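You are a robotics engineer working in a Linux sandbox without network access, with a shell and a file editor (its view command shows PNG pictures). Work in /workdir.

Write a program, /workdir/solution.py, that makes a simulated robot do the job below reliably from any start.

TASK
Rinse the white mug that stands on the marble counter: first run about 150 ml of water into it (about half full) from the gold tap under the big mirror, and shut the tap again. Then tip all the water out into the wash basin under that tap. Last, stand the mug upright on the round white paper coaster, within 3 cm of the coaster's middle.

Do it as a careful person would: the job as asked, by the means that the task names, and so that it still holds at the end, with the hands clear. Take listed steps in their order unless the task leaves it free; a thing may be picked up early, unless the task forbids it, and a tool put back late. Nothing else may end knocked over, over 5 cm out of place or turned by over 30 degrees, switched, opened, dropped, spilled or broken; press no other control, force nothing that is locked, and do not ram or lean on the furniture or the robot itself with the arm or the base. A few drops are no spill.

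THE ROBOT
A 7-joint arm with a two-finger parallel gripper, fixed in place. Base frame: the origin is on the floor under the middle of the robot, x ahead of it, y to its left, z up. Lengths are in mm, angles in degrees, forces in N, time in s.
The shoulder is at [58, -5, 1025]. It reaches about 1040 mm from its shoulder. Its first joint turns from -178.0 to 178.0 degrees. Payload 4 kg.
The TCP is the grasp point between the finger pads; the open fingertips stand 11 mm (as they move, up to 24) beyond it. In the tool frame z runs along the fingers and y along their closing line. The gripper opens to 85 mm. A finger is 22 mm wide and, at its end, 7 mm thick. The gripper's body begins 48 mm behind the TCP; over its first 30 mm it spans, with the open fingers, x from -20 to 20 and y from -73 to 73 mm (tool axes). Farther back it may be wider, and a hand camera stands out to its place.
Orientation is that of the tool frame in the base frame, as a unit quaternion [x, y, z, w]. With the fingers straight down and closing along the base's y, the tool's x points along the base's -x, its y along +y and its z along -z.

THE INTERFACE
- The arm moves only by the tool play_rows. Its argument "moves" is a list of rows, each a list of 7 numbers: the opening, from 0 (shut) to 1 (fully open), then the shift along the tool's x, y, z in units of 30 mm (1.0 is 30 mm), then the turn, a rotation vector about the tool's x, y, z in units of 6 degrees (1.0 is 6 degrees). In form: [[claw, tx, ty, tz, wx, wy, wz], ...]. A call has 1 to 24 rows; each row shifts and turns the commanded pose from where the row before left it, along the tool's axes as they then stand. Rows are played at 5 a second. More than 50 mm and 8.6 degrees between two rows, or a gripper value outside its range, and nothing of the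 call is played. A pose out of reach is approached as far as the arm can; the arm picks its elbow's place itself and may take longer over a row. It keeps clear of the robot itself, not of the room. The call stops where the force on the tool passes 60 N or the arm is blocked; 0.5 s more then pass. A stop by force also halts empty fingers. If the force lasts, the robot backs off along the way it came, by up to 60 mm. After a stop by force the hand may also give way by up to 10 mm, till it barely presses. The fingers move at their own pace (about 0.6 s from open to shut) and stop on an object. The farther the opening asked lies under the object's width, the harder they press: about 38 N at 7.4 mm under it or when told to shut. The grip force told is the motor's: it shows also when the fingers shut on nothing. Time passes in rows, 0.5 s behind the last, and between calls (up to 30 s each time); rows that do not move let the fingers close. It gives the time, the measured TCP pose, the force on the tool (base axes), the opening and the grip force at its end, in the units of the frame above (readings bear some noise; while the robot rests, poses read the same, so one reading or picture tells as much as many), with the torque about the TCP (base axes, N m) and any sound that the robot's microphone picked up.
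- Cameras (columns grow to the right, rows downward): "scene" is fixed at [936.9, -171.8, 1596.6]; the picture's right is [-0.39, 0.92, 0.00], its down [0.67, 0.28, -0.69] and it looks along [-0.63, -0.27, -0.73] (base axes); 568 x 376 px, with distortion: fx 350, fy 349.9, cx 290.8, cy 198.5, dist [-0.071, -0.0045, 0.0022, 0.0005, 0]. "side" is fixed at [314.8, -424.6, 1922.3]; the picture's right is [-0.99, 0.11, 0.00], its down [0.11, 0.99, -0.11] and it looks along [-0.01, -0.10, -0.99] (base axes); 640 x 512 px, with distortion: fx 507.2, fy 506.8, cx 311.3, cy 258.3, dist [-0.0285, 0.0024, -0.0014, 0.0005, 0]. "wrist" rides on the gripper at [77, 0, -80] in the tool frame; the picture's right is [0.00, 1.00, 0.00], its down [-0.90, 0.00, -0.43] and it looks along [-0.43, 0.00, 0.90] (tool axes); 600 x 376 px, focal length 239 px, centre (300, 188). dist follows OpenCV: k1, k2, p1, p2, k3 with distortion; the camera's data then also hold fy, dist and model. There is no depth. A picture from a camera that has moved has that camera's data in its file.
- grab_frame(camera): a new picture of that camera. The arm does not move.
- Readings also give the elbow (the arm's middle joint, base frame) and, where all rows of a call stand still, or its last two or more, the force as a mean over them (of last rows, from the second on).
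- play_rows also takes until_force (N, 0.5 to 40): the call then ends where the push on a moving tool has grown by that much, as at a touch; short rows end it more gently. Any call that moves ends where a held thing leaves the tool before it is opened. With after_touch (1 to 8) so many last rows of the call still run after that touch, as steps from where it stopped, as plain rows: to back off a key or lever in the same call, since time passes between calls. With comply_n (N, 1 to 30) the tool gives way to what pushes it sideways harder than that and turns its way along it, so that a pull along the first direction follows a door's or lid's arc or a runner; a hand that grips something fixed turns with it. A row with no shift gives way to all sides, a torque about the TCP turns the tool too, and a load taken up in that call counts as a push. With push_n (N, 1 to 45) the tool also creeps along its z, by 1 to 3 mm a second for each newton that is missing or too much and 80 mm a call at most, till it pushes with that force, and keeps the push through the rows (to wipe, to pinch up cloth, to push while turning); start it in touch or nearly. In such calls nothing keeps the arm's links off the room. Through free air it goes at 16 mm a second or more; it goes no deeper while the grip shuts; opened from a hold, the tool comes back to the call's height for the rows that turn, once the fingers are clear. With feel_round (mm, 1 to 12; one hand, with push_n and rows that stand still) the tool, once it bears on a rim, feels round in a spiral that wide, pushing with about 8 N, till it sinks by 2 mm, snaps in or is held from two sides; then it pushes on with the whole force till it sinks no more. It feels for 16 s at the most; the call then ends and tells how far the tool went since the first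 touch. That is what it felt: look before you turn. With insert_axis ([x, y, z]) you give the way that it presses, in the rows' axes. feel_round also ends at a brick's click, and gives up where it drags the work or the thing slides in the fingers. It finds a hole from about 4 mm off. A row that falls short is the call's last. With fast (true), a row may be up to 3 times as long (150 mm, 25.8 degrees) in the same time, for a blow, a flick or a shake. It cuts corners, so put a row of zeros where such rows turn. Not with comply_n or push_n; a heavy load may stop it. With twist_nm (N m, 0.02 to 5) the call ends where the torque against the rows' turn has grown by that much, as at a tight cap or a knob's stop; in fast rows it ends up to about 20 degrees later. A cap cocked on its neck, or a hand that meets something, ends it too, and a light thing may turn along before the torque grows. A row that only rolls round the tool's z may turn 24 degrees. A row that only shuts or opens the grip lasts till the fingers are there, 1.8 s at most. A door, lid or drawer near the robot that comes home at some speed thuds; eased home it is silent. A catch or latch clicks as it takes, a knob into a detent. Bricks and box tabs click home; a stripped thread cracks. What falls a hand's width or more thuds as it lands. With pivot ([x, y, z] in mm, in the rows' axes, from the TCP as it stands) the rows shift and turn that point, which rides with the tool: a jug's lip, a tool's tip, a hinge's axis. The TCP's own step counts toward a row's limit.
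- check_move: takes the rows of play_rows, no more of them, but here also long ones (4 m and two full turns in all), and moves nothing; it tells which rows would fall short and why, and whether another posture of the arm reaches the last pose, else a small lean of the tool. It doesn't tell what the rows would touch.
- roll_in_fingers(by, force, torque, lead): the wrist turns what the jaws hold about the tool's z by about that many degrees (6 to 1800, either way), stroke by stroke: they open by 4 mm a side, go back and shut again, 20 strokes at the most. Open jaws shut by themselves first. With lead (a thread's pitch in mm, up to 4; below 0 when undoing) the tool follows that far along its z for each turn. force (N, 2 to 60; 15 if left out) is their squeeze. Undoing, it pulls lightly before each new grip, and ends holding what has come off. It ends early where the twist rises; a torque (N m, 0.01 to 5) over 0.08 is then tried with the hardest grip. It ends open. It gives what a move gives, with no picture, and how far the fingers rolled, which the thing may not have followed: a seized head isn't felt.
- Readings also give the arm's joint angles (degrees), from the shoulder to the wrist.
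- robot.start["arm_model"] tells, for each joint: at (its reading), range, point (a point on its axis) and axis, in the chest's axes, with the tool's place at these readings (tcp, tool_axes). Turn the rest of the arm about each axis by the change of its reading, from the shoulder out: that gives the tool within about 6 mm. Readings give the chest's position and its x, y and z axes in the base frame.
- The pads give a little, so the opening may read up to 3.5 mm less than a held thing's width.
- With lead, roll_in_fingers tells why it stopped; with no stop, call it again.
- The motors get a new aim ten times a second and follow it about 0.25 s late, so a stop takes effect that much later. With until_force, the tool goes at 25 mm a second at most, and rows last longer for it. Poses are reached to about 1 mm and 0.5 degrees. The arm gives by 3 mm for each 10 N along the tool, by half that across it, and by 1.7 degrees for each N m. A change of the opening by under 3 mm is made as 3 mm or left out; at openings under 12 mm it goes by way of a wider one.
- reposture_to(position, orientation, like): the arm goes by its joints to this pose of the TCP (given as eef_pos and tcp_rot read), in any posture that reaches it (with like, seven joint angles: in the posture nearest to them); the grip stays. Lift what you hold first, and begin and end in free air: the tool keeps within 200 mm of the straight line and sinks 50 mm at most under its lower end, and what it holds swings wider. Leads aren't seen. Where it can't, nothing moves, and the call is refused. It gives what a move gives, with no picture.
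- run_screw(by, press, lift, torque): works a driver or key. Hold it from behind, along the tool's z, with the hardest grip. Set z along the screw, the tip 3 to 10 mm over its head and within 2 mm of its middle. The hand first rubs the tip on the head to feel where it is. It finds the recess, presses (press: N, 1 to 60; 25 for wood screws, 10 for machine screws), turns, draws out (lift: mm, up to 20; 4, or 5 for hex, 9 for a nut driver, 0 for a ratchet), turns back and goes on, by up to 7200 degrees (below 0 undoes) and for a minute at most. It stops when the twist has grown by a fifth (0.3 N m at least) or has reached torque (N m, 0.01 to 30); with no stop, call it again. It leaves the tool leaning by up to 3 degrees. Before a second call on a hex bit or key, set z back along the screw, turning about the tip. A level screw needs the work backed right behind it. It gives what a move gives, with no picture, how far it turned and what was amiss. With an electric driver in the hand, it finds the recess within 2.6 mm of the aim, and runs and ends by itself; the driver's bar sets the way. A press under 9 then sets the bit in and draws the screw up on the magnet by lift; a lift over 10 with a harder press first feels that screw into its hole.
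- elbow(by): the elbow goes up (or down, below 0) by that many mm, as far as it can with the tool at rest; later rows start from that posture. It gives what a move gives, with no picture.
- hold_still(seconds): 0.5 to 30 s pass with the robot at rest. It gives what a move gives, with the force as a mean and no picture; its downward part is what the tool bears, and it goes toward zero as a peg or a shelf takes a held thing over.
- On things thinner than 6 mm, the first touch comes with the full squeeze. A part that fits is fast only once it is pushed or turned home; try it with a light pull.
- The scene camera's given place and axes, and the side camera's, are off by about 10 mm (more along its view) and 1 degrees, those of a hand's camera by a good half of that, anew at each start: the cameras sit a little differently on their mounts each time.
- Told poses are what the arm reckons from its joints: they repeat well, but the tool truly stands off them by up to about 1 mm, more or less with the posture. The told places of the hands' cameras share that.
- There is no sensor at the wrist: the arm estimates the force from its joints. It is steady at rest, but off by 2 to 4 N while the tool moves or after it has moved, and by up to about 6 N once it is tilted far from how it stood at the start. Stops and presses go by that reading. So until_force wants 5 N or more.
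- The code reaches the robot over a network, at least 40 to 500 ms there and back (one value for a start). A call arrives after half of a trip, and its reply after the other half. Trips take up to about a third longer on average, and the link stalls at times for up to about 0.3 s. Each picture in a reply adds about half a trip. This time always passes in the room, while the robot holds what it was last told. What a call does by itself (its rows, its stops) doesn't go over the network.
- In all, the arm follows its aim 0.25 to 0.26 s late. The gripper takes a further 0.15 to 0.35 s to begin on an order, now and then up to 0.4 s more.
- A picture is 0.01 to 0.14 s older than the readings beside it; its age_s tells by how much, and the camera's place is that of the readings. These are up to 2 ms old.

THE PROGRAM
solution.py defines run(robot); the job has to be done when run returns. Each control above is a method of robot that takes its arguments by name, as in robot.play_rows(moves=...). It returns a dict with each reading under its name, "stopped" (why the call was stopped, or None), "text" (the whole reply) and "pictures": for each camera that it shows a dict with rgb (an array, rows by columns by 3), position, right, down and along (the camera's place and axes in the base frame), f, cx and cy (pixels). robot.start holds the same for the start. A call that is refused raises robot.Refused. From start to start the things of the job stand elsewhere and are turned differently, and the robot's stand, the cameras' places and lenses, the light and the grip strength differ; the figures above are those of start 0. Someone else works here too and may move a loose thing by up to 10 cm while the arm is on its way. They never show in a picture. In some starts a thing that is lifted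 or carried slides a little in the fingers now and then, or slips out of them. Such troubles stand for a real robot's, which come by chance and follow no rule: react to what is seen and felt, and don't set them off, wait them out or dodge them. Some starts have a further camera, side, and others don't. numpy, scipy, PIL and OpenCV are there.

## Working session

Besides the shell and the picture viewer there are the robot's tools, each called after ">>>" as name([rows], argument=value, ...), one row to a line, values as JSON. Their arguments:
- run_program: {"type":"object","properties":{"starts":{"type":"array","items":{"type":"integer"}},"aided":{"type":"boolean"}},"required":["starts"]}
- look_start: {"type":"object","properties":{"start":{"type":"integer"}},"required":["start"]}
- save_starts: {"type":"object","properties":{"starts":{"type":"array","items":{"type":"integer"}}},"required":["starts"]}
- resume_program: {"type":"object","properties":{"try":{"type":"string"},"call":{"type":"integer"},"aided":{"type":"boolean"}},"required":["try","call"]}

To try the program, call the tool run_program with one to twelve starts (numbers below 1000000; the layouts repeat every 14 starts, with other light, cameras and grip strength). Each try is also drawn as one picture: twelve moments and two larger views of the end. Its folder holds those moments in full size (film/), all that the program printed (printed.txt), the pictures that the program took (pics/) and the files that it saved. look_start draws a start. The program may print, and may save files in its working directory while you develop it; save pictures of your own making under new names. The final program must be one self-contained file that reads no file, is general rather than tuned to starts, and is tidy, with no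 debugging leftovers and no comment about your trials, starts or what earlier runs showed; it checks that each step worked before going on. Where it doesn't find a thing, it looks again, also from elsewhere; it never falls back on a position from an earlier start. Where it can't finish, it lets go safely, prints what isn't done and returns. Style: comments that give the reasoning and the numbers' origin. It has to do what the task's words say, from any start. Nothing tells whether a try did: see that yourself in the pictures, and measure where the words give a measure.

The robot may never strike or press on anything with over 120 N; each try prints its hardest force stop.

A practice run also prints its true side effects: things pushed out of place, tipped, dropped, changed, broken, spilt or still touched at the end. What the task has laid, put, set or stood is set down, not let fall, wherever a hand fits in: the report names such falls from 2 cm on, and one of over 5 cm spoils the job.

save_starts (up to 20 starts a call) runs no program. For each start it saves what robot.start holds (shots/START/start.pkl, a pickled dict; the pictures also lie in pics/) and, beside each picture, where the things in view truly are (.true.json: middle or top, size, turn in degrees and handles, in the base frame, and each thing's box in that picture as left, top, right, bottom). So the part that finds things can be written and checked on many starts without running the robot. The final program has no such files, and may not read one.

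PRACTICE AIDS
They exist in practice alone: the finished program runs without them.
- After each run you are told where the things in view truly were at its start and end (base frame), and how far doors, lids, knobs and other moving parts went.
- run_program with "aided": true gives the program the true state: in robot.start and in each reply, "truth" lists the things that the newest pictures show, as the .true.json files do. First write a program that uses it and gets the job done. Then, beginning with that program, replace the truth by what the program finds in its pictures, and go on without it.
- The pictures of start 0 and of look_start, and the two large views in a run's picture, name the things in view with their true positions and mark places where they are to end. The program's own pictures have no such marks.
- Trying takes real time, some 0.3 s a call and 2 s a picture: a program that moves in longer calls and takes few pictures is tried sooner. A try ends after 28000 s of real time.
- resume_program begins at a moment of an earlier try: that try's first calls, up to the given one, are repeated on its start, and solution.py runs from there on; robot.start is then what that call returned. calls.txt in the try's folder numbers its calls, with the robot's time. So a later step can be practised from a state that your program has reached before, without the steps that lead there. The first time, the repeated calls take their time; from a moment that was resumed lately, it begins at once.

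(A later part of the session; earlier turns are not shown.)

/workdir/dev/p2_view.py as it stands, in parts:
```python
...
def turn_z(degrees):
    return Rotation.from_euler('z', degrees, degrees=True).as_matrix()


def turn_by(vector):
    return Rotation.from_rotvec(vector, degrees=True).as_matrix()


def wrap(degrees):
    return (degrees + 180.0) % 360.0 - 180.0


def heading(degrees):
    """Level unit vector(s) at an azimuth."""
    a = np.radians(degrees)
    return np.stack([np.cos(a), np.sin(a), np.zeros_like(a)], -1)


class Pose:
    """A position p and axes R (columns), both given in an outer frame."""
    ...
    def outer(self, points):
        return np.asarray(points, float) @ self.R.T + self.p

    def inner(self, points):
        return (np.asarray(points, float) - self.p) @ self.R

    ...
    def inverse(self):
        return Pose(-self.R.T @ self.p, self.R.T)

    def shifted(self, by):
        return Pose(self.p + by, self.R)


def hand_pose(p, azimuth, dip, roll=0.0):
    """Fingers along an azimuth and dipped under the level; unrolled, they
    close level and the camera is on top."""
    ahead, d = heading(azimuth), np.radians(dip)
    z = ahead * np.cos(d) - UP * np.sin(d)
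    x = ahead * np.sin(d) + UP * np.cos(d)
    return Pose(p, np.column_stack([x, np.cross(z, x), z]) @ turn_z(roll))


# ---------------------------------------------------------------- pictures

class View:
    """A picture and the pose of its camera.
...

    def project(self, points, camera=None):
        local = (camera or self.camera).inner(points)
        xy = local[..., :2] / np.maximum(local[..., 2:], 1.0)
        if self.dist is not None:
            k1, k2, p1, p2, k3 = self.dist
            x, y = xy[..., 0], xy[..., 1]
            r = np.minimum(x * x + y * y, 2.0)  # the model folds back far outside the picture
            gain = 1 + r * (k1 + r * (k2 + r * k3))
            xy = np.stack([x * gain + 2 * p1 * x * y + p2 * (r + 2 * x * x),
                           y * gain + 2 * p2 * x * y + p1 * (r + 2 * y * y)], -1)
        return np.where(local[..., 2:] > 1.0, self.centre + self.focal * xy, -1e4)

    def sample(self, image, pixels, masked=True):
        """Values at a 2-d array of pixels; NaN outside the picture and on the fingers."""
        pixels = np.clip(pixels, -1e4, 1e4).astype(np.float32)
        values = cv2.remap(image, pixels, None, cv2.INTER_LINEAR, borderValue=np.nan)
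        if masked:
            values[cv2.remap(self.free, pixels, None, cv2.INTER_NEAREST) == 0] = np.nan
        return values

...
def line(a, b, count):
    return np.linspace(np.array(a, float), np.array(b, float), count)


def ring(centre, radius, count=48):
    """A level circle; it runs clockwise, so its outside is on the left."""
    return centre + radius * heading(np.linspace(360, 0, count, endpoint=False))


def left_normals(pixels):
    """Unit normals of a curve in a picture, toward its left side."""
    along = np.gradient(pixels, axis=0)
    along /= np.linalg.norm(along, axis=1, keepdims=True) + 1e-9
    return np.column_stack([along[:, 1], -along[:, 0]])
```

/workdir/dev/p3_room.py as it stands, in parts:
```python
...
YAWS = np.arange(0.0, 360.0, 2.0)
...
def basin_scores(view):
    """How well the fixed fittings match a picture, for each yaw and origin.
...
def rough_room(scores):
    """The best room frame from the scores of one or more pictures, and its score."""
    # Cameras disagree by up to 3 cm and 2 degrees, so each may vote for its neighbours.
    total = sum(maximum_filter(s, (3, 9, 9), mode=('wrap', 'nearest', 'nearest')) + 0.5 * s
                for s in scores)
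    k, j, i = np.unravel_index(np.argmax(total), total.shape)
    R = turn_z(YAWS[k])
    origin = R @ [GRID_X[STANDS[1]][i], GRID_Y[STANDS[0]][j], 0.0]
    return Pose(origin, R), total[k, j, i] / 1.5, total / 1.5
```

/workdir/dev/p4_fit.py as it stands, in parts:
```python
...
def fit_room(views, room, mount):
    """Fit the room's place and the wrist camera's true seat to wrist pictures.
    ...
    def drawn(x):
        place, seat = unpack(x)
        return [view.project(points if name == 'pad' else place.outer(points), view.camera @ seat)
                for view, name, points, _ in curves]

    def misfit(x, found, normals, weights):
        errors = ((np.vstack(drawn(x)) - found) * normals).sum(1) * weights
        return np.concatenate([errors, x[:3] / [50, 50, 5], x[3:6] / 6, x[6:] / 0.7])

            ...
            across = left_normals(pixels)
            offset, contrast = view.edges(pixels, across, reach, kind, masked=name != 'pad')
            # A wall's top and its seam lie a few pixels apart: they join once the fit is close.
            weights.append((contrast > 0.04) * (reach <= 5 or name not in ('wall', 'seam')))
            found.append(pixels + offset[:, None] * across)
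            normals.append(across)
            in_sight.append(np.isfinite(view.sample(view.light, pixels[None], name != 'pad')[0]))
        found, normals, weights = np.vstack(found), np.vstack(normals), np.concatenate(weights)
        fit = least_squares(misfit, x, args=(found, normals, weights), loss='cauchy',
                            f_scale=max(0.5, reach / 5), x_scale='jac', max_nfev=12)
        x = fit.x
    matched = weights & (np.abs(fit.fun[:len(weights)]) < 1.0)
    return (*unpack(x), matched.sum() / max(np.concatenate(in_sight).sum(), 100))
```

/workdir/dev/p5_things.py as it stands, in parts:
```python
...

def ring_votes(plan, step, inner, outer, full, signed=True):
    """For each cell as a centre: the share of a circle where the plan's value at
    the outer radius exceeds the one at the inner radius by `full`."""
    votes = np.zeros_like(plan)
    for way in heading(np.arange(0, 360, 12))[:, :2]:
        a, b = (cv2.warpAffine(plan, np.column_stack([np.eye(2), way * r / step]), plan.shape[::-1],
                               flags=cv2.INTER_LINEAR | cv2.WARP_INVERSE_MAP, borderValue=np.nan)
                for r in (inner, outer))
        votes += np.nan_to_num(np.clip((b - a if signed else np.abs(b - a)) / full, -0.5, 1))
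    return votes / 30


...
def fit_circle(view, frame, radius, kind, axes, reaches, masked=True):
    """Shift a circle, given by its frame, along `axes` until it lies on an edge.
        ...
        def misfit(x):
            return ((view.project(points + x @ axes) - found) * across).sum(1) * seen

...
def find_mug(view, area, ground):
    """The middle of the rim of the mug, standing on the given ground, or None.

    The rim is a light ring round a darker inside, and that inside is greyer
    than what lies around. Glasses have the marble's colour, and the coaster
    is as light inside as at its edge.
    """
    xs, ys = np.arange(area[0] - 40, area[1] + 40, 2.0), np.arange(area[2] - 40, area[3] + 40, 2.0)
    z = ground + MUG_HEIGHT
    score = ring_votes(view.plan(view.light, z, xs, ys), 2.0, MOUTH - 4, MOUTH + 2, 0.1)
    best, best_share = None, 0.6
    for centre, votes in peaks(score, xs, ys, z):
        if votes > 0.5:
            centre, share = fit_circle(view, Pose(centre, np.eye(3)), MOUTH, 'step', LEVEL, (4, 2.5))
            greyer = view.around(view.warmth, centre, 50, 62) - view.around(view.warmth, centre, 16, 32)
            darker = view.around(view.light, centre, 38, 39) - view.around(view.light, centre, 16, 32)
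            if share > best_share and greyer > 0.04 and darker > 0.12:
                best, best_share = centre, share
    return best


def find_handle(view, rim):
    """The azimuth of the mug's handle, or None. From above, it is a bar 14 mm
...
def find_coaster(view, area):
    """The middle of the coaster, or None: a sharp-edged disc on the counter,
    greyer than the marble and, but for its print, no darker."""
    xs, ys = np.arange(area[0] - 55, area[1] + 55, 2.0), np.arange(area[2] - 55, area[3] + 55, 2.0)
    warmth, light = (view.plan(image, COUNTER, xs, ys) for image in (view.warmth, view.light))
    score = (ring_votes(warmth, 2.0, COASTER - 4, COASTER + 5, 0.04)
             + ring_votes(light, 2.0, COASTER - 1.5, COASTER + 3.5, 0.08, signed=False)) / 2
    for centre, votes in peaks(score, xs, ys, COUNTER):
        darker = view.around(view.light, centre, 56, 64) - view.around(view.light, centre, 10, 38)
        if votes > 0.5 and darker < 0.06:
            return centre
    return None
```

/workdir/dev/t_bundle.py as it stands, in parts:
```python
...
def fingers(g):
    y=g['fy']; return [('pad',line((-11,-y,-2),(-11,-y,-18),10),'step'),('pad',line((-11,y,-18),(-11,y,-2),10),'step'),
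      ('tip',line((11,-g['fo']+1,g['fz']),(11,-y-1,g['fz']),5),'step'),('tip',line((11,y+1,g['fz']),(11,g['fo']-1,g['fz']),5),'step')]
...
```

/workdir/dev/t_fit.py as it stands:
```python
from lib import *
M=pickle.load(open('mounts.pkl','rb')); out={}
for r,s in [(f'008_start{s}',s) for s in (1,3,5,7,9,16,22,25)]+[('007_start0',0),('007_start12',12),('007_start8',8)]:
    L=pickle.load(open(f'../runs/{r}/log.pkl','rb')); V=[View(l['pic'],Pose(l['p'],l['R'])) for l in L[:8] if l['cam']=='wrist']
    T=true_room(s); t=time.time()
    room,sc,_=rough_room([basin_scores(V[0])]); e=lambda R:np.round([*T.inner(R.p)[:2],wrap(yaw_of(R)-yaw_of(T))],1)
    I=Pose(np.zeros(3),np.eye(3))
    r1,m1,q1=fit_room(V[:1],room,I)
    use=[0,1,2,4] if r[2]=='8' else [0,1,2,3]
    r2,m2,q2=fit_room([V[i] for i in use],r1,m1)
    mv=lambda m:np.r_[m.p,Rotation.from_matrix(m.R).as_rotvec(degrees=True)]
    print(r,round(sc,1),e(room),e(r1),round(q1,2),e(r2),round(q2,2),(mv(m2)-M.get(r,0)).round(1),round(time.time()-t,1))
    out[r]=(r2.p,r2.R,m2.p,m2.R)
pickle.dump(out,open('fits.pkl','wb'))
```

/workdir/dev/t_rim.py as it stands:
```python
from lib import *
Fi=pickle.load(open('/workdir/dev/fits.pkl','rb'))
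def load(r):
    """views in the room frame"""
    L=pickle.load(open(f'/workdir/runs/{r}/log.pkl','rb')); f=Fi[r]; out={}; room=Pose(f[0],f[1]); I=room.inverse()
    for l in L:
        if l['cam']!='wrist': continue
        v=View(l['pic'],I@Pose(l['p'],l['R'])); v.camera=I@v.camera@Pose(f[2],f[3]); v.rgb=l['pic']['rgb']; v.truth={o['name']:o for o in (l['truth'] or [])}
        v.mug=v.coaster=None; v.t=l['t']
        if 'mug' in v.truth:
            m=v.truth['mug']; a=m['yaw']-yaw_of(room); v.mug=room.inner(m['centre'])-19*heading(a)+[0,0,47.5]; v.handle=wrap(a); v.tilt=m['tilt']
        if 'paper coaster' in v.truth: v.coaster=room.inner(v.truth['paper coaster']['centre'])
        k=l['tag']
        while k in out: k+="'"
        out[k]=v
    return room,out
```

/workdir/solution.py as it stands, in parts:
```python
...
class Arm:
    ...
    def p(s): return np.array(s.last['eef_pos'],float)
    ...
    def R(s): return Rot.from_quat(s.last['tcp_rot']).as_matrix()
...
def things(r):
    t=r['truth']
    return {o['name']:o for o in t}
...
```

```bash
cd /workdir/dev && cat > p1_head.py <<'E'
"""Rinse the white mug under the gold tap and stand it on the paper coaster.

The plug in the drain stands on edge right under the tap, so the mug cannot be
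stood there. With one hand the order is therefore: open the tap, hold the mug in
the stream, stand it aside in the basin, shut the tap, take the mug again, tip
it out and stand it on the coaster.

Places are given in the room's frame, which is found anew from the pictures:
its origin is on the floor under the basin, x runs to the right along the
counter, y toward the mirror and z up. Lengths are in mm, angles in degrees.
"""
import cv2
import numpy as np
from scipy.ndimage import maximum_filter
from scipy.optimize import least_squares
from scipy.spatial.transform import Rotation

UP = np.array([0.0, 0.0, 1.0])

# The build of the washstand, triangulated from wrist pictures to about 1 mm.
COUNTER = 820.0                          # top of the marble
SEAM = 800.7                             # dark line where the basin meets the marble
FLOOR = 680.0                            # flat bottom of the basin
FRONT_Y = -368.3                         # front edge of the counter
JOINT_X = 372.0                          # dark joint between two slabs
OPENING = (-256.7, 256.7, -255.0, 77.0)  # cut-out for the basin: x from, to, y from, to
DRAIN, DRAIN_RADIUS = np.array([-4.5, -20.0, 678.0]), 20.9
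KNOB = np.array([111.0, 174.0, 881.0])   # square, 50 mm wide; opens anticlockwise
STREAM = np.array([11.0, 2.0, 0.0])      # the water falls straight down here
SPOUT_TOP = 1000.0

# What the hand and the mug must keep out of: x from, to, y from, to, z from, to.
SOLIDS = np.array([
    (-2000, -240, FRONT_Y, 300, 0, COUNTER),  # the counter around the basin,
    (240, 2000, FRONT_Y, 300, 0, COUNTER),    # with its walls' inward slope added
    (-240, 240, FRONT_Y, -243, 0, COUNTER),
    (-240, 240, 65, 300, 0, COUNTER),
    (-632, -334, 38, 290, 0, 925),            # bamboo box with its drawer knob
    (-12, 32, -17, 200, 930, SPOUT_TOP)])     # spout

# Where loose things can stand: x from, to, y from, to.
COUNTER_AREA = (-820, -270, -370, 40)
BASIN_AREA = (-210, 210, -215, 35)

# The mug and the coaster, measured in the same way.
MUG_HEIGHT = 95.0
MUG_WIDTH = 78.0
MOUTH = 36.5         # inner radius of the rim; the rim is 3.5 mm wide
BORE, DEPTH = 34.0, 86.0  # inner radius lower down, and the bottom's depth under the rim
HANDLE_REACH = 77.0  # from the mug's axis
COASTER = 49.0       # radius

WATER = 150.0        # ml, as asked
E
python3 - <<'E'
s=open('p2_view.py').read()
s=s.replace('''        return Pose(self.p + by, self.R)
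''','''        return Pose(self.p + by, self.R)

    def back(self, by):
        """Drawn back along its own z: for the hand, along the fingers."""
        return self.shifted(-by * self.R[:, 2])

    def turn_to(self, other):
        """The rotation vector to another pose, in this one's axes."""
        return Rotation.from_matrix(self.R.T @ other.R).as_rotvec(degrees=True)


UNMOVED = Pose(np.zeros(3), np.eye(3))
''')
s=s.replace('''def heading(''','''def azimuth_of(vector):
    return np.degrees(np.arctan2(vector[1], vector[0]))


def heading(''')
s=s.replace('''    def project(self''','''    def hide(self, points):
        """Leave out the part of the picture that a convex body covers."""
        pixels = self.project(points)
        hull = cv2.convexHull(np.clip(pixels[pixels[:, 0] > -1e4], -3000, 3000).astype(np.int32))
        cv2.fillConvexPoly(self.free, hull, 0)

    def project(self''')
open('p2_view.py','w').write(s)
s=open('p3_room.py').read()
s=s.replace('and its score."""','and its lead\n    over the best frame that is clearly another one."""')
s=s.replace('''    return Pose(origin, R), total[k, j, i] / 1.5, total / 1.5''','''    rivals = total.copy()
    rivals[np.abs(wrap(YAWS - YAWS[k])) <= 8, max(j - 15, 0):j + 16, max(i - 20, 0):i + 21] = -np.inf
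    return Pose(origin, R), (total[k, j, i] - rivals.max()) / 1.5''')
open('p3_room.py','w').write(s)
s=open('p4_fit.py').read()
s=s.replace('''    def misfit(x, found, normals, weights):
        errors = ((np.vstack(drawn(x)) - found) * normals).sum(1) * weights
        return np.concatenate([errors, x[:3]''','''    def misfit(x, found, normals, weights, scale):
        errors = ((np.vstack(drawn(x)) - found) * normals).sum(1) * weights
        # Wrong edges count for little (Cauchy's loss); the limits of belief count in full.
        errors = scale * np.sign(errors) * np.sqrt(np.log1p((errors / scale) ** 2))
        return np.concatenate([errors, x[:3]''')
s=s.replace('''args=(found, normals, weights), loss='cauchy',
                            f_scale=max(0.5, reach / 5), x_scale='jac', max_nfev=12)''','''args=(found, normals, weights, max(0.5, reach / 5)),
                            x_scale='jac', max_nfev=20)''').replace('[:len(weights)]) < 1.0)','[:len(weights)]) < 0.65)')
open('p4_fit.py','w').write(s)
s=open('p5_things.py').read()
s=s.replace('''def ring_votes(plan, step, inner, outer, full, signed=True):
    """For each cell as a centre: the share of a circle where the plan's value at
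    the outer radius exceeds the one at the inner radius by `full`."""
    votes = np.zeros_like(plan)''','''STEP = 2.0  # mm per cell of the plans in which circles are sought


def cells(area, margin):
    return (np.arange(area[0] - margin, area[1] + margin, STEP),
            np.arange(area[2] - margin, area[3] + margin, STEP))


def ring_votes(plan, inner, outer, full, least, signed=True):
    """For each cell as a centre: the share of a circle where the plan's value at
    the outer radius exceeds the one at the inner radius by `full`. Hidden parts
    are left out, as long as the share `least` of the circle is in sight."""
    votes, seen = np.zeros_like(plan), np.zeros_like(plan)''').replace('way * r / step','way * r / STEP').replace('''    return votes / 30''','''        seen += np.isfinite(b - a)
    return votes / np.maximum(seen, 30 * least)''')
s=s.replace("xs, ys = np.arange(area[0] - 40, area[1] + 40, 2.0), np.arange(area[2] - 40, area[3] + 40, 2.0)","xs, ys = cells(area, 40)")
s=s.replace("xs, ys = np.arange(area[0] - 55, area[1] + 55, 2.0), np.arange(area[2] - 55, area[3] + 55, 2.0)","xs, ys = cells(area, 55)")
s=s.replace("ys), 2.0, MOUTH - 4, MOUTH + 2, 0.1)","ys), MOUTH - 4, MOUTH + 2, 0.1, 1.0)")
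s=s.replace("ring_votes(warmth, 2.0, COASTER - 4, COASTER + 5, 0.04)","ring_votes(warmth, COASTER - 4, COASTER + 5, 0.04, 0.5)").replace("ring_votes(light, 2.0, COASTER - 1.5, COASTER + 3.5, 0.08, signed=False)","ring_votes(light, COASTER - 1.5, COASTER + 3.5, 0.08, 0.5, signed=False)")
s=s.replace("if votes > 0.5 and darker < 0.06:","if votes > 0.6 and darker < 0.2:")
s+='''

def best_ring(view, image, frame, shifts, inner, outer, full):
    """Of the shifts of a circle, given by its frame, the one at which the picture
    steps up best from the inner to the outer radius: the shifted frame and its votes."""
    a, b = (view.sample(image, view.project(frame.outer(ring(np.zeros(3), r)) + shifts[:, None]), False)
            for r in (inner, outer))
    votes = np.nan_to_num(np.clip((b - a) / full, -0.5, 1)).sum(1) / np.maximum(np.isfinite(b - a).sum(1), 30)
    return frame.shifted(shifts[np.argmax(votes)]), votes.max()


def lattice(*axes):
    return np.stack(np.meshgrid(*axes), -1).reshape(-1, 3)


def find_held_rim(view, expected):
    """The middle of the rim of the mug between the fingers, or None.
    The rim's apparent size gives its distance from the camera."""
    shifts = lattice(np.arange(-20, 21, 2.0), np.arange(-20, 21, 2.0), np.arange(-28, 9, 4.0)) @ expected.R.T
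    frame, _ = best_ring(view, view.light, expected, shifts, MOUTH - 2, MOUTH + 1.5, 0.1)
    centre, share = fit_circle(view, frame, MOUTH, 'step', np.eye(3), (8, 4, 3), masked=False)
    return centre if share > 0.45 else None


def find_water(view, rim):
    """The ml of water in the upright mug, seen from above; 0 if none shows.
    Water is bluer than the dry wall, and its edge tells how deep it lies."""
    shifts = lattice(np.arange(-6, 7, 1.5), np.arange(-6, 7, 1.5), -np.arange(6, DEPTH - 4, 2.0))
    frame, votes = best_ring(view, view.warmth, Pose(rim, np.eye(3)), shifts, BORE - 1.5, BORE + 1.5, 0.06)
    if votes < 0.5:
        return 0.0
    centre, _ = fit_circle(view, frame, BORE, 'warmth', np.eye(3), (3, 2), masked=False)
    return np.pi * BORE ** 2 * (DEPTH - (rim[2] - centre[2])) / 1000


def stream_flicker(first, second):
    """How much more two pictures differ where the stream would fall than beside it."""
    change = cv2.GaussianBlur(np.abs(first.light - second.light), (0, 0), 1.0)
    pixels = first.project(line(STREAM + 915 * UP, STREAM + 730 * UP, 60))
    across = left_normals(pixels)[:, None] * np.arange(-6.0, 7.0)[:, None]
    on, left, right = (first.sample(change, pixels[:, None] + across + [aside, 0], False).max(1).mean()
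                       for aside in (0, -22, 22))
    return on / max((left + right) / 2, 0.004)


def mug_outline(mug, handle):
    """Points just outside the mug's body and its handle; `mug` has its origin
    in the middle of the rim and z along the axis."""
    body = np.vstack([ring(np.zeros(3), 42, 16), ring(-MUG_HEIGHT * UP, 39, 16)])
    grip = lattice([40, HANDLE_REACH + 2], [-9, 9], [-10, -72]) @ turn_z(handle).T
    return mug.outer(body), mug.outer(grip)
'''
open('p5_things.py','w').write(s)
E
cat > p6_arm.py <<'E'


# ---------------------------------------------------------------- the arm

class Trouble(Exception):
    """A step went wrong; another go may mend it."""


# Shoulder in the base frame, upper arm, forearm and wrist to TCP, from the arm's model.
SHOULDER = np.array([58.0, -5.0, 1025.0])
UPPER_ARM, FOREARM, HAND = 420.8, 314.3, 309.5


def posture(tool, wrist_up):
    """Joint angles for a tool pose (base frame), with the elbow at its highest.
    Two postures of the wrist give each pose; `wrist_up` has joint 6 negative."""
    reach = tool.back(HAND).p - SHOULDER
    elbow = np.arccos(np.clip((reach @ reach - UPPER_ARM ** 2 - FOREARM ** 2) / (2 * UPPER_ARM * FOREARM), -1, 1))
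    lean = (np.arctan2(np.hypot(*reach[:2]), reach[2])
            - np.arctan2(FOREARM * np.sin(elbow), UPPER_ARM + FOREARM * np.cos(elbow)))
    swing, lean, elbow = azimuth_of(reach), np.degrees(lean), np.degrees(elbow)
    wrist = (turn_z(swing) @ turn_by([0, lean + elbow, 0])).T @ tool.R @ turn_z(180)
    twist, bend, roll = Rotation.from_matrix(wrist).as_euler('ZYZ', degrees=True)
    if wrist_up:
        twist, bend, roll = wrap(twist + 180), -bend, wrap(roll + 180)
    return [float(angle) for angle in (swing, lean, 0, elbow, -twist, bend, -roll)]


class Arm:
    """Moves and looks in the room's frame.

    Rows are steps from the pose last commanded, so that pose is kept in `aim`.
    """

    def __init__(self, robot):
        self.robot, self.reading = robot, robot.start
        self.room = self.mount = UNMOVED
        self.claw = 1.0
        self.aim = self.measured()

    def measured(self):
        return Pose(self.reading['eef_pos'], Rotation.from_quat(self.reading['tcp_rot']).as_matrix())

    @property
    def pose(self):
        return self.room.inverse() @ self.measured()

    @property
    def width(self):
        return self.reading['gripper_width']

    def rows_to(self, targets, step, turn):
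        rows, at = [], self.aim
        for target in targets:
            goal = self.room @ target
            shift, spin = goal.p - at.p, at.turn_to(goal)
            count = int(max(1, np.ceil(np.linalg.norm(shift) / step), np.ceil(np.linalg.norm(spin) / turn)))
            for i in range(count):
                axes = at.R @ turn_by(spin * i / count)
                rows.append([float(v) for v in (self.claw, *(shift / count @ axes / 30), *(spin / count / 6))])
            at = goal
        return rows

    def play(self, targets, step, turn, **stop):
        """Go straight from pose to pose, at most `step` mm and `turn` degrees
        a row. Returns why the arm stopped early, or None."""
        rows = self.rows_to(targets, step, turn)
        self.aim = self.room @ targets[-1]
        for i in range(0, len(rows), 24):
            self.reading = self.robot.play_rows(moves=rows[i:i + 24], **stop)
            if self.reading['stopped']:
                break
        # After a stop, or further off than the arm's own 1 mm and its sag, the aim is where it is.
        if self.reading['stopped'] or not self.is_at(targets[-1], 2.5, 2.0):
            self.aim = self.measured()
        return self.reading['stopped']

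    def is_at(self, target, distance, angle):
        pose = self.pose
        return np.linalg.norm(pose.p - target.p) < distance and np.linalg.norm(pose.turn_to(target)) < angle

    def go(self, *targets, step=45, turn=8):
        """A move through free air, which has to arrive."""
        stopped = self.play(targets, step, turn)
        if not stopped and not self.is_at(targets[-1], 2.5, 2.0) and self.is_at(targets[-1], 15, 6):
            stopped = self.play(targets[-1:], step, turn)
        if stopped or not self.is_at(targets[-1], 4, 3):
            raise Trouble(stopped or 'a pose was out of reach')

    def feel(self, target, force):
        """A slow move that ends at a touch. Returns the mm left to the target."""
        self.play([target], 10, 4, until_force=force)
        return np.linalg.norm(self.pose.p - target.p)

    def swing(self, target, wrist_up=False):
        """Go by the joints into a known posture: rows alone let the elbow wander.
        The tool may sink 50 mm on the way, so both ends have to be high."""
        goal = self.room @ target
        try:
            self.reading = self.robot.reposture_to(
                position=goal.p.tolist(), orientation=Rotation.from_matrix(goal.R).as_quat().tolist(),
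                like=posture(goal, wrist_up))
        except self.robot.Refused:
            self.go(target)
            return
        self.aim = goal
        if self.reading['stopped'] or not self.is_at(target, 4, 3):
            self.aim = self.measured()
            raise Trouble(self.reading['stopped'] or 'a pose was out of reach')

    def grip(self, claw):
        self.claw = claw
        self.reading = self.robot.play_rows(moves=[[claw, 0, 0, 0, 0, 0, 0]])

    def rest(self, seconds):
        self.reading = self.robot.hold_still(seconds=float(seconds))

    def picture(self):
        """A wrist view in the base frame, with the camera where it is told to be."""
        return View(self.robot.grab_frame(camera='wrist')['pictures']['wrist'], self.measured())

    def look(self, view=None):
        """A wrist view in the room's frame, with the camera where it truly is."""
        view, inside = view or self.picture(), self.room.inverse()
        view.camera, view.tool = inside @ view.camera @ self.mount, inside @ view.tool
        return view
E
cat > p7_job.py <<'E'


# ---------------------------------------------------------------- the job

# The fingers dip by 45 degrees: they take the mug by its sides, the handle
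# passes under the palm, and the camera looks straight into the mug. The rim is
# 24 mm above the TCP and 3 mm beyond it, which leaves 5 mm to the palm.
DIP = 45.0
RIM_IN_HAND = hand_pose(np.zeros(3), 0, DIP).inner([3.0, 0.0, 24.0])
# Pointing along the counter and a little toward the mirror, the hand fits
# lengthwise into the basin and passes in front of the spout.
ALONG = 160.0
TRAVEL = 1100.0  # the TCP's height for swings: 50 mm of sinking still clear the spout
CARRY = 25.0     # a carried mug's foot over the counter, so that a fall is harmless
PARK = np.array([-55.0, -120.0, FLOOR + MUG_HEIGHT])  # the rim, with the foot clear of drain and stream

# Corners of the open hand (tool frame): fingertips, knuckles, body and camera.
HAND_CORNERS = np.vstack([lattice([-11, 11], [-50, 50], [12]), lattice([-20, 20], [-73, 73], [-48, -78]),
                          lattice([-50], [-30, 30], [-130, -220]), lattice([60, 95], [-45, 45], [-80])])

BASIN_VIEW = hand_pose((0, -200, 1150), 90, 60)
KNOB_VIEW = hand_pose((130, -60, 1080), 90, 50)
STREAM_VIEW = hand_pose((120, -70, 980), 140, 35)
# The first two of these cover the counter between them; the others see behind things.
COUNTER_VIEWS = [hand_pose(p, azimuth, 52) for p, azimuth in (
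    ((-130, -170, TRAVEL), 155), ((-380, -170, TRAVEL), 155),
    ((-520, -300, TRAVEL), 125), ((-330, -330, TRAVEL), 110))]
BASIN_VIEWS = [hand_pose((110, -140, TRAVEL), ALONG, 55), BASIN_VIEW]


def clearance(points):
    """The least distance of some points from the solids; negative inside one."""
    outside = np.maximum(SOLIDS[:, 0::2] - points[:, None], points[:, None] - SOLIDS[:, 1::2])
    return (np.linalg.norm(np.maximum(outside, 0), axis=2) + np.minimum(outside.max(2), 0)).min()


def square(centre, half):
    return (centre[0] - half, centre[0] + half, centre[1] - half, centre[1] + half)


def hand_for(rim, azimuth, dip=DIP, roll=0.0, held=RIM_IN_HAND):
    """The hand's pose that has the held mug's rim at a place."""
    hand = hand_pose(rim, azimuth, dip, roll)
    return hand.shifted(-hand.R @ held)


class Job:
    def __init__(self, robot):
        self.robot, self.arm = robot, Arm(robot)
        self.rim = None      # where the standing mug was last seen
        self.handle = None   # its handle's azimuth; in the hand, from the fingers' azimuth
        self.held = None     # the rim in the tool frame, while the mug is in the hand
        self.coaster = None
        self.knob = 0.0      # how far the knob is turned
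        self.tap_open = False
        self.water = 0.0     # ml in the mug

    # ------------------------------------------------------------ looking round

    def rise(self):
        """Straight up to the height for swings, from under the spout by way of its front."""
        arm, pose = self.arm, self.arm.pose
        if pose.p[2] < TRAVEL - 25:
            if abs(pose.p[0] - STREAM[0]) < 170 and pose.p[1] > -110:
                pose = Pose([pose.p[0], -110, max(pose.p[2], 800)], pose.R)
                arm.go(pose)
            arm.go(Pose([*pose.p[:2], TRAVEL], pose.R))

    def view_from(self, pose):
        self.rise()
        self.arm.swing(pose)
        return self.arm.look()

    def find_room(self):
        """Find the washstand in the first pictures, then fit it from close by."""
        arm = self.arm
        scores = [basin_scores(View(picture, arm.measured() if name == 'wrist' else None))
                  for name, picture in self.robot.start['pictures'].items()]
        lookout = np.array([*arm.pose.p[:2], 1190.0])
        arm.go(Pose(lookout, arm.pose.R))
        for aside in (0, 60, -60, None):
            room, lead = rough_room(scores)
            if lead > 1.0 or aside is None:  # one fitting more than any rival has
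                arm.room = room
                arm.swing(BASIN_VIEW)
                views = [arm.picture()]
                scores.append(basin_scores(views[0]))
                room, mount, share = fit_room(views, rough_room(scores[-1:])[0], UNMOVED)
                if share > 0.55:  # a true fit matches about 0.8, the rest being hidden or glaring
                    break
            if aside is None:
                raise Trouble('the basin was not found')
            # Turning on the spot is safe wherever the furniture is.
            arm.room = UNMOVED
            arm.swing(hand_pose(lookout, azimuth_of(lookout) + aside, 50))
            scores.append(basin_scores(arm.picture()))
        arm.room, arm.mount = room, mount
        for pose in (*COUNTER_VIEWS[:2], KNOB_VIEW):
            arm.swing(pose)
            views.append(arm.picture())
        arm.room, arm.mount, share = fit_room(views, room, mount)
        if share < 0.55:
            raise Trouble('the pictures of the washstand do not agree')
        for view in views:
            rim = find_mug(arm.look(view), COUNTER_AREA, COUNTER)
            self.rim = self.rim if rim is None else rim
        if self.rim is None:
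            self.search_mug()

    def search_mug(self):
        """Look for the mug from one place after another, first where it was last."""
        places = [(pose, COUNTER_AREA, COUNTER) for pose in COUNTER_VIEWS]
        in_basin = [(pose, BASIN_AREA, FLOOR) for pose in BASIN_VIEWS]
        near_basin = self.arm.pose.p[0] > OPENING[0] and self.tap_open or self.water > 0
        self.rim = self.handle = None
        for pose, area, ground in in_basin + places if near_basin else places + in_basin:
            self.rim = find_mug(self.view_from(pose), area, ground)
            if self.rim is not None:
                return
        raise Trouble('no upright mug was found')

    def search_coaster(self):
        for pose in COUNTER_VIEWS:
            self.coaster = self.spot_coaster(self.view_from(pose), COUNTER_AREA)
            if self.coaster is not None:
                return
        raise Trouble('the coaster was not found')

    def spot_coaster(self, view, area):
        """Find the coaster, with the mug, which is round and grey too, left out."""
        if self.held is not None:
            parts = mug_outline(self.mug_in_hand(view.tool), self.handle)
        else:
            parts = mug_outline(Pose(self.rim, np.eye(3)), self.handle or 0)
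        for part in parts:
            view.hide(part)
        return find_coaster(view, area)

    # ------------------------------------------------------------ taking and setting down

    def mug_in_hand(self, hand, rim=None):
        """The frame of the held mug: origin in the rim's middle, z along its axis."""
        return hand @ Pose(self.held if rim is None else rim, hand_pose(np.zeros(3), 0, DIP).R.T)

    def best_azimuth(self, rim, choices):
        """The way for the fingers to point at a mug there: clear of the solids,
        with the elbow neither stretched nor folded, and otherwise nearest to ALONG."""
        def cost(azimuth):
            hand = hand_for(rim, azimuth)
            gap = min(clearance(pose.outer(HAND_CORNERS)) for pose in (hand, hand.back(60), hand.back(120)))
            elbow = posture(self.arm.room @ hand, True)[3]
            return 8 * max(15 - gap, 0) + 3 * max(40 - elbow, elbow - 132, 0) + abs(wrap(azimuth - ALONG))
        return min(choices, key=cost)

    def grip_azimuth(self):
        """The handle has to lie under the palm or beyond the mug, not under a finger."""
        if self.handle is None:
            return self.best_azimuth(self.rim, np.arange(90, 220, 5.0))
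        return self.best_azimuth(self.rim, self.handle + np.r_[155:206:5, -40:41:5])

    def see_mug(self):
        """Look at the standing mug again. Returns the view and how far the mug has moved."""
        view = self.arm.look()
        rim = find_mug(view, square(self.rim, 130), self.rim[2] - MUG_HEIGHT)
        if rim is None:
            self.rim = None
            raise Trouble('the mug is not where it was')
        moved, self.rim = np.linalg.norm(rim - self.rim), rim
        return view, moved

    def hover(self, azimuth):
        """From here the camera sees the mug and its handle from above."""
        return hand_for(self.rim, azimuth).back(120).shifted(80 * UP)

    def take(self):
        """Pick the mug up, unless it is in the hand already."""
        arm = self.arm
        if self.held is not None:
            return
        if self.rim is None:
            self.search_mug()
        arm.claw = 1.0
        azimuth = self.grip_azimuth()
        hover = self.hover(azimuth)
        if not arm.is_at(hover, 160, 40) or arm.reading['joint angles'][5] > 0:
            self.rise()
            # In this posture the wrist has the room to roll the mug over later.
            arm.swing(Pose([*hover.p[:2], TRAVEL], hover.R), wrist_up=True)
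        for aside in (0, 0, -35, 25):
            arm.go(self.hover(azimuth + aside))
            view, moved = self.see_mug()
            handle = find_handle(view, self.rim)
            if handle is not None or moved > 15:
                self.handle = handle
            if self.handle is not None and moved < 15:
                break
        else:
            raise Trouble("the mug's handle was not found")

        # Someone may move the mug while the hand comes. At both of these distances the
        # fingertips are still above the rim, and it has to stand still from look to look.
        azimuth, distance = self.grip_azimuth(), 110
        for _ in range(8):
            arm.go(hand_for(self.rim, azimuth).back(distance))
            view, moved = self.see_mug()
            if moved > 15:
                raise Trouble('the mug was moved')
            if moved < 2.5 and distance == 70:
                break
            distance = 70 if moved < 4 else 110
        else:
            raise Trouble('the mug does not stand still')

        hand = hand_for(self.rim, azimuth)
        missing = arm.feel(hand, 8)
        rim = find_held_rim(arm.look(), self.mug_in_hand(arm.pose, RIM_IN_HAND))
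        if missing < 5 and rim is not None and np.linalg.norm(rim - self.rim) < 7:
            arm.grip(0.0)
            if abs(arm.width - MUG_WIDTH) < 3.5:  # the pads give by up to that much
                self.held, self.handle = arm.pose.inner(self.rim), wrap(self.handle - azimuth)
                self.carry(arm.pose.shifted(CARRY * UP), step=12)
                return
        arm.grip(1.0)
        arm.go(arm.pose.back(110), step=25)
        raise Trouble('the mug did not come between the fingers')

    def carry(self, *poses, step=30, turn=6):
        """Move with the mug, gently enough for the water, and notice if it is lost."""
        try:
            self.arm.go(*poses, step=step, turn=turn)
        finally:
            self.check_held()

    def check_held(self):
        if self.arm.width < MUG_WIDTH / 2:
            self.rim = self.held = self.handle = None
            raise Trouble('the mug slipped out of the fingers')

    def see_held(self):
        """Measure where the mug now sits in the fingers; returns the view."""
        view = self.arm.look()
        rim = find_held_rim(view, self.mug_in_hand(view.tool))
        if rim is not None:
            self.held = view.tool.inner(rim)
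        return view

    def holding(self, rim, azimuth=ALONG, dip=DIP, roll=0.0):
        return hand_for(rim, azimuth, dip, roll, self.held)

    def set_down(self, rim, azimuth):
        """Lower the mug until it is felt to stand, let go and draw back."""
        arm = self.arm
        self.carry(self.holding(rim + 10 * UP, azimuth), step=20)
        # The force reading is only good for 5 N, so a touch counts only at the right height.
        for force in (6, 6, 10):
            if arm.feel(self.holding(rim - 6 * UP, azimuth), force) < 9:
                break
        self.check_held()
        self.rim = np.array([*arm.pose.outer(self.held)[:2], rim[2]])
        self.held, self.handle = None, self.handle + azimuth
        arm.grip(1.0)
        arm.go(arm.pose.back(110), step=25)

    def way_to(self, rim):
        """The rim's stops on the way from where it is to a place on the counter or in the
        basin: low over the counter, down at the basin's end and along its front."""
        here = self.arm.pose.outer(self.held)
        edge, low = np.array([-190, -140, COUNTER + MUG_HEIGHT + CARRY]), np.array([-110, -140, 820.0])
        over_counter, to_counter = here[0] < edge[0] - 10, rim[0] < edge[0] - 10
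        way = []
        if min(here[0], rim[0]) < -600:
            # The drinking glasses stand at that end of the counter, 88 mm high.
            top = COUNTER + MUG_HEIGHT + 105
            way = [[*here[:2], top], [-480, here[1], top]] if here[0] < rim[0] else []
        if over_counter and not to_counter:
            way += [edge, low]
        elif to_counter and not over_counter:
            way += [[*here[:2], max(here[2], low[2])], edge]
        if not to_counter and max(here[0], rim[0]) > STREAM[0] + 40:
            way.append([max(here[0], rim[0]), low[1], low[2]])  # round the stream and the spout
        return [self.holding(np.array(stop, float)) for stop in way]

    def park(self):
        self.carry(*self.way_to(PARK), self.holding(PARK + CARRY * UP))
        self.see_held()
        self.set_down(PARK, ALONG)

    def bring(self, rim):
        """Carry the mug to a place over the basin. If it has slid toward the
        fingertips on the way, stand it down and take it afresh."""
        for _ in range(3):
            self.take()
            self.carry(*self.way_to(rim), self.holding(rim))
            view = self.see_held()
            if np.linalg.norm(self.held - RIM_IN_HAND) < 11 and self.arm.width > MUG_WIDTH - 3.5:
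                return view
            self.park()
        raise Trouble('the mug keeps sliding in the fingers')

    # ------------------------------------------------------------ the tap

    def turn_knob(self, angle, twist):
        """Turn the knob to an angle, or until the twist shows its stop, and
        tell whether water then runs."""
        arm = self.arm

        def on_knob(turned):
            return hand_pose(KNOB, 90 + turned, 50).back(3)

        self.rise()
        arm.claw = 0.8  # 68 mm: enough for the knob, and clear of the spout's foot
        arm.swing(hand_pose(KNOB_VIEW.p, 90 + self.knob, 50))
        arm.go(on_knob(self.knob).back(150), on_knob(self.knob).back(45))
        if arm.feel(on_knob(self.knob), 10) < 6:
            arm.grip(0.4)
            if 45 < arm.width < 58:
                self.tap_open = True
                arm.play([on_knob(angle)], 10, 3, twist_nm=twist)
                self.knob = max(wrap(azimuth_of(arm.pose.R[:, 2]) - 90), 0.0)
        arm.grip(0.8)
        arm.go(arm.pose.back(150))
        arm.claw = 1.0
        arm.go(STREAM_VIEW)
        first = arm.look()
        arm.rest(0.5)
        return stream_flicker(first, arm.look()) > 1.6

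    def open_tap(self):
        # 20 degrees give about 14 ml/s: ten seconds for the mug, so that the
        # link's delays cost only a few ml.
        if self.knob < 10:
            self.turn_knob(20, 1.0)
        if self.knob < 10:
            raise Trouble('the knob did not turn')

    def shut_tap(self):
        if self.held is not None:
            self.park()
        # Aim 5 degrees past the stop: the arm and the pads give before the twist is felt.
        if self.tap_open and (self.turn_knob(-5, 0.6) or self.knob > 3):
            raise Trouble('the tap still runs')
        self.tap_open = False

    # ------------------------------------------------------------ water in, water out

    def fill(self):
        """Hold the mug in the stream until it has about the ml asked for."""
        if self.held is None:
            self.open_tap()
        beside = STREAM - 90 * heading(ALONG) + 822 * UP
        for _ in range(4):
            view = self.bring(beside)
            self.water = find_water(view, view.tool.outer(self.held)) or self.water
            if abs(self.water - WATER) < 22:
                return
            if self.water > WATER:
                self.tip_out()
            else:
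                self.water += self.catch_water(beside, WATER - self.water)
        raise Trouble('the mug did not get the right amount of water')

    def catch_water(self, beside, wanted):
        """Tilt the mug back, so that the camera over it stays dry, and move it into
        the stream. The weight's growth tells the flow. Returns the ml caught."""
        arm = self.arm
        outside, inside = (self.holding(rim, dip=22) for rim in (beside, beside + 78 * heading(ALONG)))
        self.carry(outside)
        self.carry(inside)
        # Water enters for this long on the way in and out: 54 mm at 130 mm/s twice
        # over, and half a second that passes behind the last row.
        began = arm.reading['t'] - 1.3
        times, weights, flow = [], [], 14.0
        while True:
            left = wanted / flow - (arm.reading['t'] - began)
            if left < 0.8:
                break
            arm.rest(np.clip(left - 0.6, 0.5, 1.0))
            self.check_held()
            times.append(arm.reading['t'])
            weights.append(-arm.reading['mean force'][2] / 9.81e-3)
            if len(times) >= 3:
                rate = np.median(np.diff(weights) / np.diff(times))
                if rate < 3:
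                    self.carry(outside, self.holding(beside))
                    self.park()
                    self.knob = 0.0
                    raise Trouble('no water comes')
                flow = rate
        caught = flow * (arm.reading['t'] - began)
        self.carry(outside, self.holding(beside))
        return caught

    def tip_out(self):
        """Roll the hand over the middle of the basin until the mug leans by 113 degrees.

        Rolling first and lowering the wrist later lets the water run over the rim
        ahead of the finger, and keeps the camera above it.
        """
        spot = np.array([-60.0, -130.0, 850.0])
        for _ in range(3):
            self.bring(spot)
            poses = [hand_pose(self.arm.pose.p, ALONG, dip, roll)
                     for dip, roll in ((DIP, 0), (43, 60), (35, 105), (25, 132), (18, 155))]
            self.carry(poses[1], turn=7)
            self.carry(*poses[2:], turn=4)
            self.arm.rest(2.5)  # for the last drops
            self.carry(*poses[-2::-1], turn=8)
            view = self.see_held()
            self.water = find_water(view, view.tool.outer(self.held))
            if self.water == 0:
                return
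        raise Trouble('water is left in the mug')

    # ------------------------------------------------------------ the coaster

    def note_coaster(self):
        """Find the coaster while the hand is free and the mug is off the counter."""
        if self.coaster is None:
            self.search_coaster()

    def place(self):
        """Stand the mug on the coaster and see that it is there."""
        arm = self.arm
        if self.coaster is None:
            if self.held is not None:
                self.park()
            self.search_coaster()
        self.take()
        # The mug hides the counter for 100 mm ahead, so the last look is from 150 mm.
        distance = 200
        for _ in range(6):
            rim = self.coaster + (MUG_HEIGHT + CARRY) * UP
            azimuth = self.best_azimuth(rim - CARRY * UP, np.arange(120, 200, 5.0))
            ahead = rim - distance * heading(azimuth)
            ahead[1] = max(ahead[1], FRONT_Y + 45)  # never carry it out over the floor
            self.carry(*self.way_to(ahead), self.holding(ahead, azimuth))
            seen = self.spot_coaster(self.see_held(), square(self.coaster, 130))
            if seen is None:
                self.coaster = None
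                raise Trouble('the coaster is not where it was')
            moved, self.coaster = np.linalg.norm(seen - self.coaster), seen
            if moved < 7 and distance == 150:
                break
            distance = 150 if moved < 15 else 200
        rim = self.coaster + MUG_HEIGHT * UP
        self.carry(self.holding(rim + CARRY * UP, azimuth))
        self.see_held()
        self.set_down(rim, azimuth)

        # From a slant, the coaster's near half shows around the mug's foot.
        arm.go(hand_for(self.rim - 170 * heading(azimuth) + 75 * UP, azimuth))
        view, _ = self.see_mug()
        self.coaster = self.spot_coaster(view, square(self.rim, 130))
        if self.coaster is None:
            self.search_coaster()
        if np.linalg.norm((self.coaster - self.rim)[:2]) > 12:
            raise Trouble('the mug is not in the middle of the coaster')
        self.rise()

    # ------------------------------------------------------------ when things go wrong

    def attempt(self, step, goes=5):
        for go in range(goes):
            try:
                return step()
            except Trouble as trouble:
                if go == goes - 1:
                    raise
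                print(f'Trying again, as {trouble}.')

    def leave_safe(self):
        """Stand the mug down, shut the tap and lift the hand, as far as each still works."""
        for step in (self.shut_tap, self.rise):
            try:
                self.attempt(step, 2)
            except (Trouble, self.robot.Refused) as trouble:
                print(f'Could not leave things safe: {trouble}.')


def run(robot):
    job = Job(robot)
    steps = [('find the washstand and the mug', job.find_room), ('fill the mug', job.fill),
             ('shut the tap', job.shut_tap), ('find the coaster', job.note_coaster),
             ('tip the water out', job.tip_out), ('stand the mug on the coaster', job.place)]
    for number, (_, step) in enumerate(steps):
        try:
            job.attempt(step)
        except (Trouble, robot.Refused) as trouble:
            print(f'Stopping, as {trouble}. Not done: ' + ', '.join(name for name, _ in steps[number:]) + '.')
            job.leave_safe()
            return
    print('The mug is rinsed and stands on the coaster.')
E
cat > z_debug.py <<'E'


# ======== development only ========
import pickle as _pk, traceback as _tb
_LOG=[]; _JOB=[None]; _T=[0]
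def _fmt(v):
    if isinstance(v,Pose): return '%s az%.0f'%(v.p.round(1),azimuth_of(v.R[:,2] if abs(v.R[2,2])<.999 else v.R[:,0]))
    if isinstance(v,tuple): return ' '.join(_fmt(x) for x in v)
    if isinstance(v,np.ndarray): return str(v.round(1))
    if isinstance(v,(float,np.floating)): return '%.2f'%v
    return '' if isinstance(v,View) else str(v)
_F=open('trace.txt','w')
def _p(*a): print('%.1f'%_T[0],*a,file=_F,flush=True)
def _wrap(name):
    f=globals()[name]
    def g(*a,**k):
        r=f(*a,**k); _p('  ',name,'#%d'%(len(_LOG)-1),_fmt(r)); return r
    globals()[name]=g
for _n in ('rough_room','fit_room','find_mug','find_handle','find_coaster','find_held_rim','find_water','stream_flicker'): _wrap(_n)
def _wrapm(name):
    f=getattr(Job,name)
    def g(self,*a,**k):
        _p('>',name,_fmt(a))
        try: r=f(self,*a,**k)
        except Trouble as e: _p('!',name,e); raise
        if name in('see_held','take'): _p('   held-nominal (f,s,u)',(hand_pose(np.zeros(3),0,DIP).R@(self.held-RIM_IN_HAND)).round(1),'w',self.arm.width)
        if name in('catch_water','turn_knob'): _p('<',name,_fmt(r),'knob %.1f'%self.knob); print(name,_fmt(r),'knob %.1f'%self.knob)
        if name=='fill': print('water %.0f'%self.water)
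        return r
    setattr(Job,name,g)
for _n in ('find_room','search_mug','search_coaster','take','set_down','park','turn_knob','fill','catch_water','tip_out','place','see_held'): _wrapm(_n)
class _R:
    def __init__(s,r): s.r=r; s.start=r.start; s.Refused=r.Refused; s.last=r.start
    def __getattr__(s,n):
        def g(**k):
            try: r=getattr(s.r,n)(**k)
            except s.r.Refused as e: _p('REFUSED',n,e); raise
            _T[0]=r.get('t',_T[0]); A=_JOB[0].arm; room=A.room
            if n=='grab_frame':
                _LOG.append(dict(pic=r['pictures'][k['camera']],tag=str(len(_LOG)),cam=k['camera'],p=A.measured().p,R=A.measured().R,truth=r.get('truth'),t=_T[0]))
                for o in r.get('truth') or []:
                    if o['name']=='mug':
                        a=o['yaw']-azimuth_of(room.R[:,0]); _p('   TRUE #%d mug'%(len(_LOG)-1),(room.inner(o['centre'])-19*heading(a)+47.5*UP).round(1),'h%.0f tilt'%wrap(a),o['tilt'])
                    if o['name']=='paper coaster': _p('   TRUE coaster',room.inner(o['centre']).round(1))
                    if o['name']=='basin tap knob': _p('   TRUE knob',o['now'])
            else:
                P=room.inverse()@Pose(r['eef_pos'],Rotation.from_quat(r['tcp_rot']).as_matrix())
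                _p(n[:5],len(k.get('moves',[])),_fmt(P),'F',r.get('mean force') or r['wrist_force'],'w',r['gripper_width'],r['finger_force'],'q',[round(x) for x in r['joint angles']],r['stopped'] or '',r.get('sound') or r.get('sounds') or '')
                if r['stopped'] and 'asked' not in r['stopped']: _p('TEXT',r['text'])
            return r
        return g
_init=Job.__init__
def _i(self,robot): _JOB[0]=self; _init(self,robot)
Job.__init__=_i
_run=run
def run(robot):
    try: _run(_R(robot))
    except Exception: _tb.print_exc()
    A=_JOB[0].arm
    _pk.dump(_LOG,open('log.pkl','wb')); _pk.dump((A.room.p,A.room.R,A.mount.p,A.mount.R),open('fit.pkl','wb')); print('t',_T[0])
E
cat > build.sh <<'E'
#!/bin/sh
# build.sh [final]
cd /workdir; cat dev/p[0-9]_*.py > solution.py; [ "$1" = final ] || cat dev/z_debug.py >> solution.py; python3 -c "import ast;ast.parse(open('solution.py').read())"
E
chmod +x build.sh; ./build.sh; sed -i 's/room,sc,_=rough_room/room,sc=rough_room/' t_fit.py; python3 t_fit.py | cut -c1-130
cat > t_x.py <<'E'
from t_rim import *
for r in ('007_start0','007_start12','007_start8'):
    room,V=load(r)
    for t in ('at','gripped','empty','level',"gripped'",'prepour','poured','seecoaster'):
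        if t not in V or (r[-1]=='8' and t in("gripped'",'prepour','poured','seecoaster')): continue
        v=V[t]; t0=time.time(); c=find_held_rim(v,Pose(v.mug+[6,-5,5],np.eye(3))); print(r,t,None if c is None else ((c-v.mug).round(1),round(find_water(v,c))),round(time.time()-t0,2))
    for t in ('seecoaster','end','end2','s1','s2'):
        v=V[t]
        for part in mug_outline(Pose(v.mug,np.eye(3)),v.handle): v.hide(part)
        print(t,find_coaster(v,COUNTER_AREA),v.coaster)
E
python3 t_x.py
```

```text
008_start1 0.8 [ 0.8 -2.7  1. ] [-1.5  0.6  0.1] 0.85 [-0.7  0.1  0. ] 0.77 [-0.   0.1  0.   0.1 -0.  -0. ] 4.2
008_start3 0.8 [-5. -4.  0.] [-0.6  1.6 -0.1] 0.84 [-0.7  0.9 -0. ] 0.84 [ 0.  -0.   0.1  0.1 -0.   0. ] 4.0
008_start5 0.8 [-1. -8.  0.] [-1.1  0.3  0. ] 0.89 [ 0.4 -0.3 -0.1] 0.85 [ 0.1 -0.2 -0.2 -0.1  0.   0.1] 3.2
008_start7 0.9 [ 3. -4.  0.] [ 0.9  2.4 -0. ] 0.87 [ 1.4 -0.1 -0. ] 0.79 [-0.  -0.2 -0.1 -0.1  0.1  0.1] 3.1
008_start9 0.9 [ 1. -2.  0.] [0.4 2.1 0. ] 0.84 [1.2 0.3 0.1] 0.82 [-0.5 -0.5 -0.4 -0.2  0.1 -0.1] 2.5
008_start16 0.9 [ 5. -2. -0.] [-0.1  0.9 -0. ] 0.89 [ 0.2 -0.1  0. ] 0.84 [-0.1 -0.2 -0.2 -0.1  0.  -0. ] 2.9
008_start22 0.6 [  9.7 -18.6   2. ] [-1.3  0.3  0.1] 0.85 [-0.3  0.5  0. ] 0.87 [-0.1 -0.  -0.1  0.   0.  -0. ] 3.5
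008_start25 1.0 [-1. -6.  0.] [-1.6  0.5  0.3] 0.86 [-0.3  0.1  0. ] 0.82 [-0.6  0.1 -0.1  0.   0.  -0. ] 4.1
007_start0 0.9 [  9. -12.   0.] [-0.7  0.9 -0. ] 0.85 [-1.3 -0.6  0.1] 0.77 [-2.2 -3.9 -2.4  0.1 -0.  -0.2] 3.3
007_start12 0.9 [ 11. -12.  -0.] [-2.3  0.9  0.2] 0.86 [-0.7  0.2  0.1] 0.81 [-6.5 -5.9 -4.5 -0.4  0.2  0.3] 3.2
007_start8 0.9 [-1. -4. -0.] [-2.7  1.1  0.4] 0.86 [0.6 0.2 0. ] 0.82 [ 1.7 -3.3 -6.5 -0.2  0.4  0.2] 4.0
007_start0 at (array([ 0.9, -0.4,  0.5]), 0) 0.1
007_start0 gripped (array([ 0.6, -0.1,  0.2]), 0) 0.1
007_start0 empty (array([ 0.5, -1.2, -0.4]), 0) 0.1
007_start0 level (array([ 0.8, -0.7, -0.1]), 159) 0.11
007_start0 gripped' (array([ 0.5, -1.6,  0.3]), 161) 0.11
007_start0 prepour (array([ 0.8, -1.3, -0.1]), 157) 0.11
007_start0 poured (array([ 0.6, -1. , -0. ]), 0) 0.1
007_start0 seecoaster (array([ 0.5, -0.6, -0.6]), 0) 0.1
seecoaster [-545. -425.  820.] [-503.90300131 -182.80955542  820.        ]
end [-657. -425.  820.] [-503.90300131 -182.80955542  820.        ]
end2 [-503. -185.  820.] [-503.90300131 -182.80955542  820.        ]
s1 [-505. -183.  820.] None
s2 [-505. -183.  820.] [-503.90300131 -182.80955542  820.        ]
007_start12 at (array([-0.7,  0.9, -0. ]), 0) 0.08
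007_start12 gripped (array([-0.4,  0.5,  0.9]), 0) 0.08
007_start12 empty (array([-1.1,  1.4, -0.3]), 0) 0.07
007_start12 level (array([-0.5,  1. , -0.9]), 142) 0.08
007_start12 gripped' (array([-0.1,  0.2,  0.8]), 132) 0.09
007_start12 prepour (array([-0.3, -0.1,  0.7]), 131) 0.09
007_start12 poured (array([-0.8,  0.5,  0.4]), 0) 0.08
007_start12 seecoaster (array([-1.6,  1.2,  0.3]), 0) 0.07
seecoaster None [-511.33530236  -26.63156294  820.        ]
end [-515.  -25.  820.] [-511.33530236  -26.63156294  820.        ]
end2 [-513.  -27.  820.] [-511.33530236  -26.63156294  820.        ]
s1 [-513.  -25.  820.] None
s2 [-513.  -25.  820.] [-511.33530236  -26.63156294  820.        ]
007_start8 at (array([0.7, 2.1, 0.4]), 0) 0.08
007_start8 gripped (array([0.4, 1.9, 0.5]), 0) 0.07
007_start8 empty (array([ 1.7,  1. , -0. ]), 0) 0.08
007_start8 level (array([ 1. ,  0.8, -0.9]), 145) 0.08
seecoaster [-547. -129.  820.] [-543.75370719 -131.76124454  820.        ]
end [-545. -129.  820.] [-543.75370719 -131.76124454  820.        ]
end2 [-545. -129.  820.] [-543.75370719 -131.76124454  820.        ]
s1 [-547. -129.  820.] None
s2 [-547. -129.  820.] [-543.75370719 -131.76124454  820.        ]
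```

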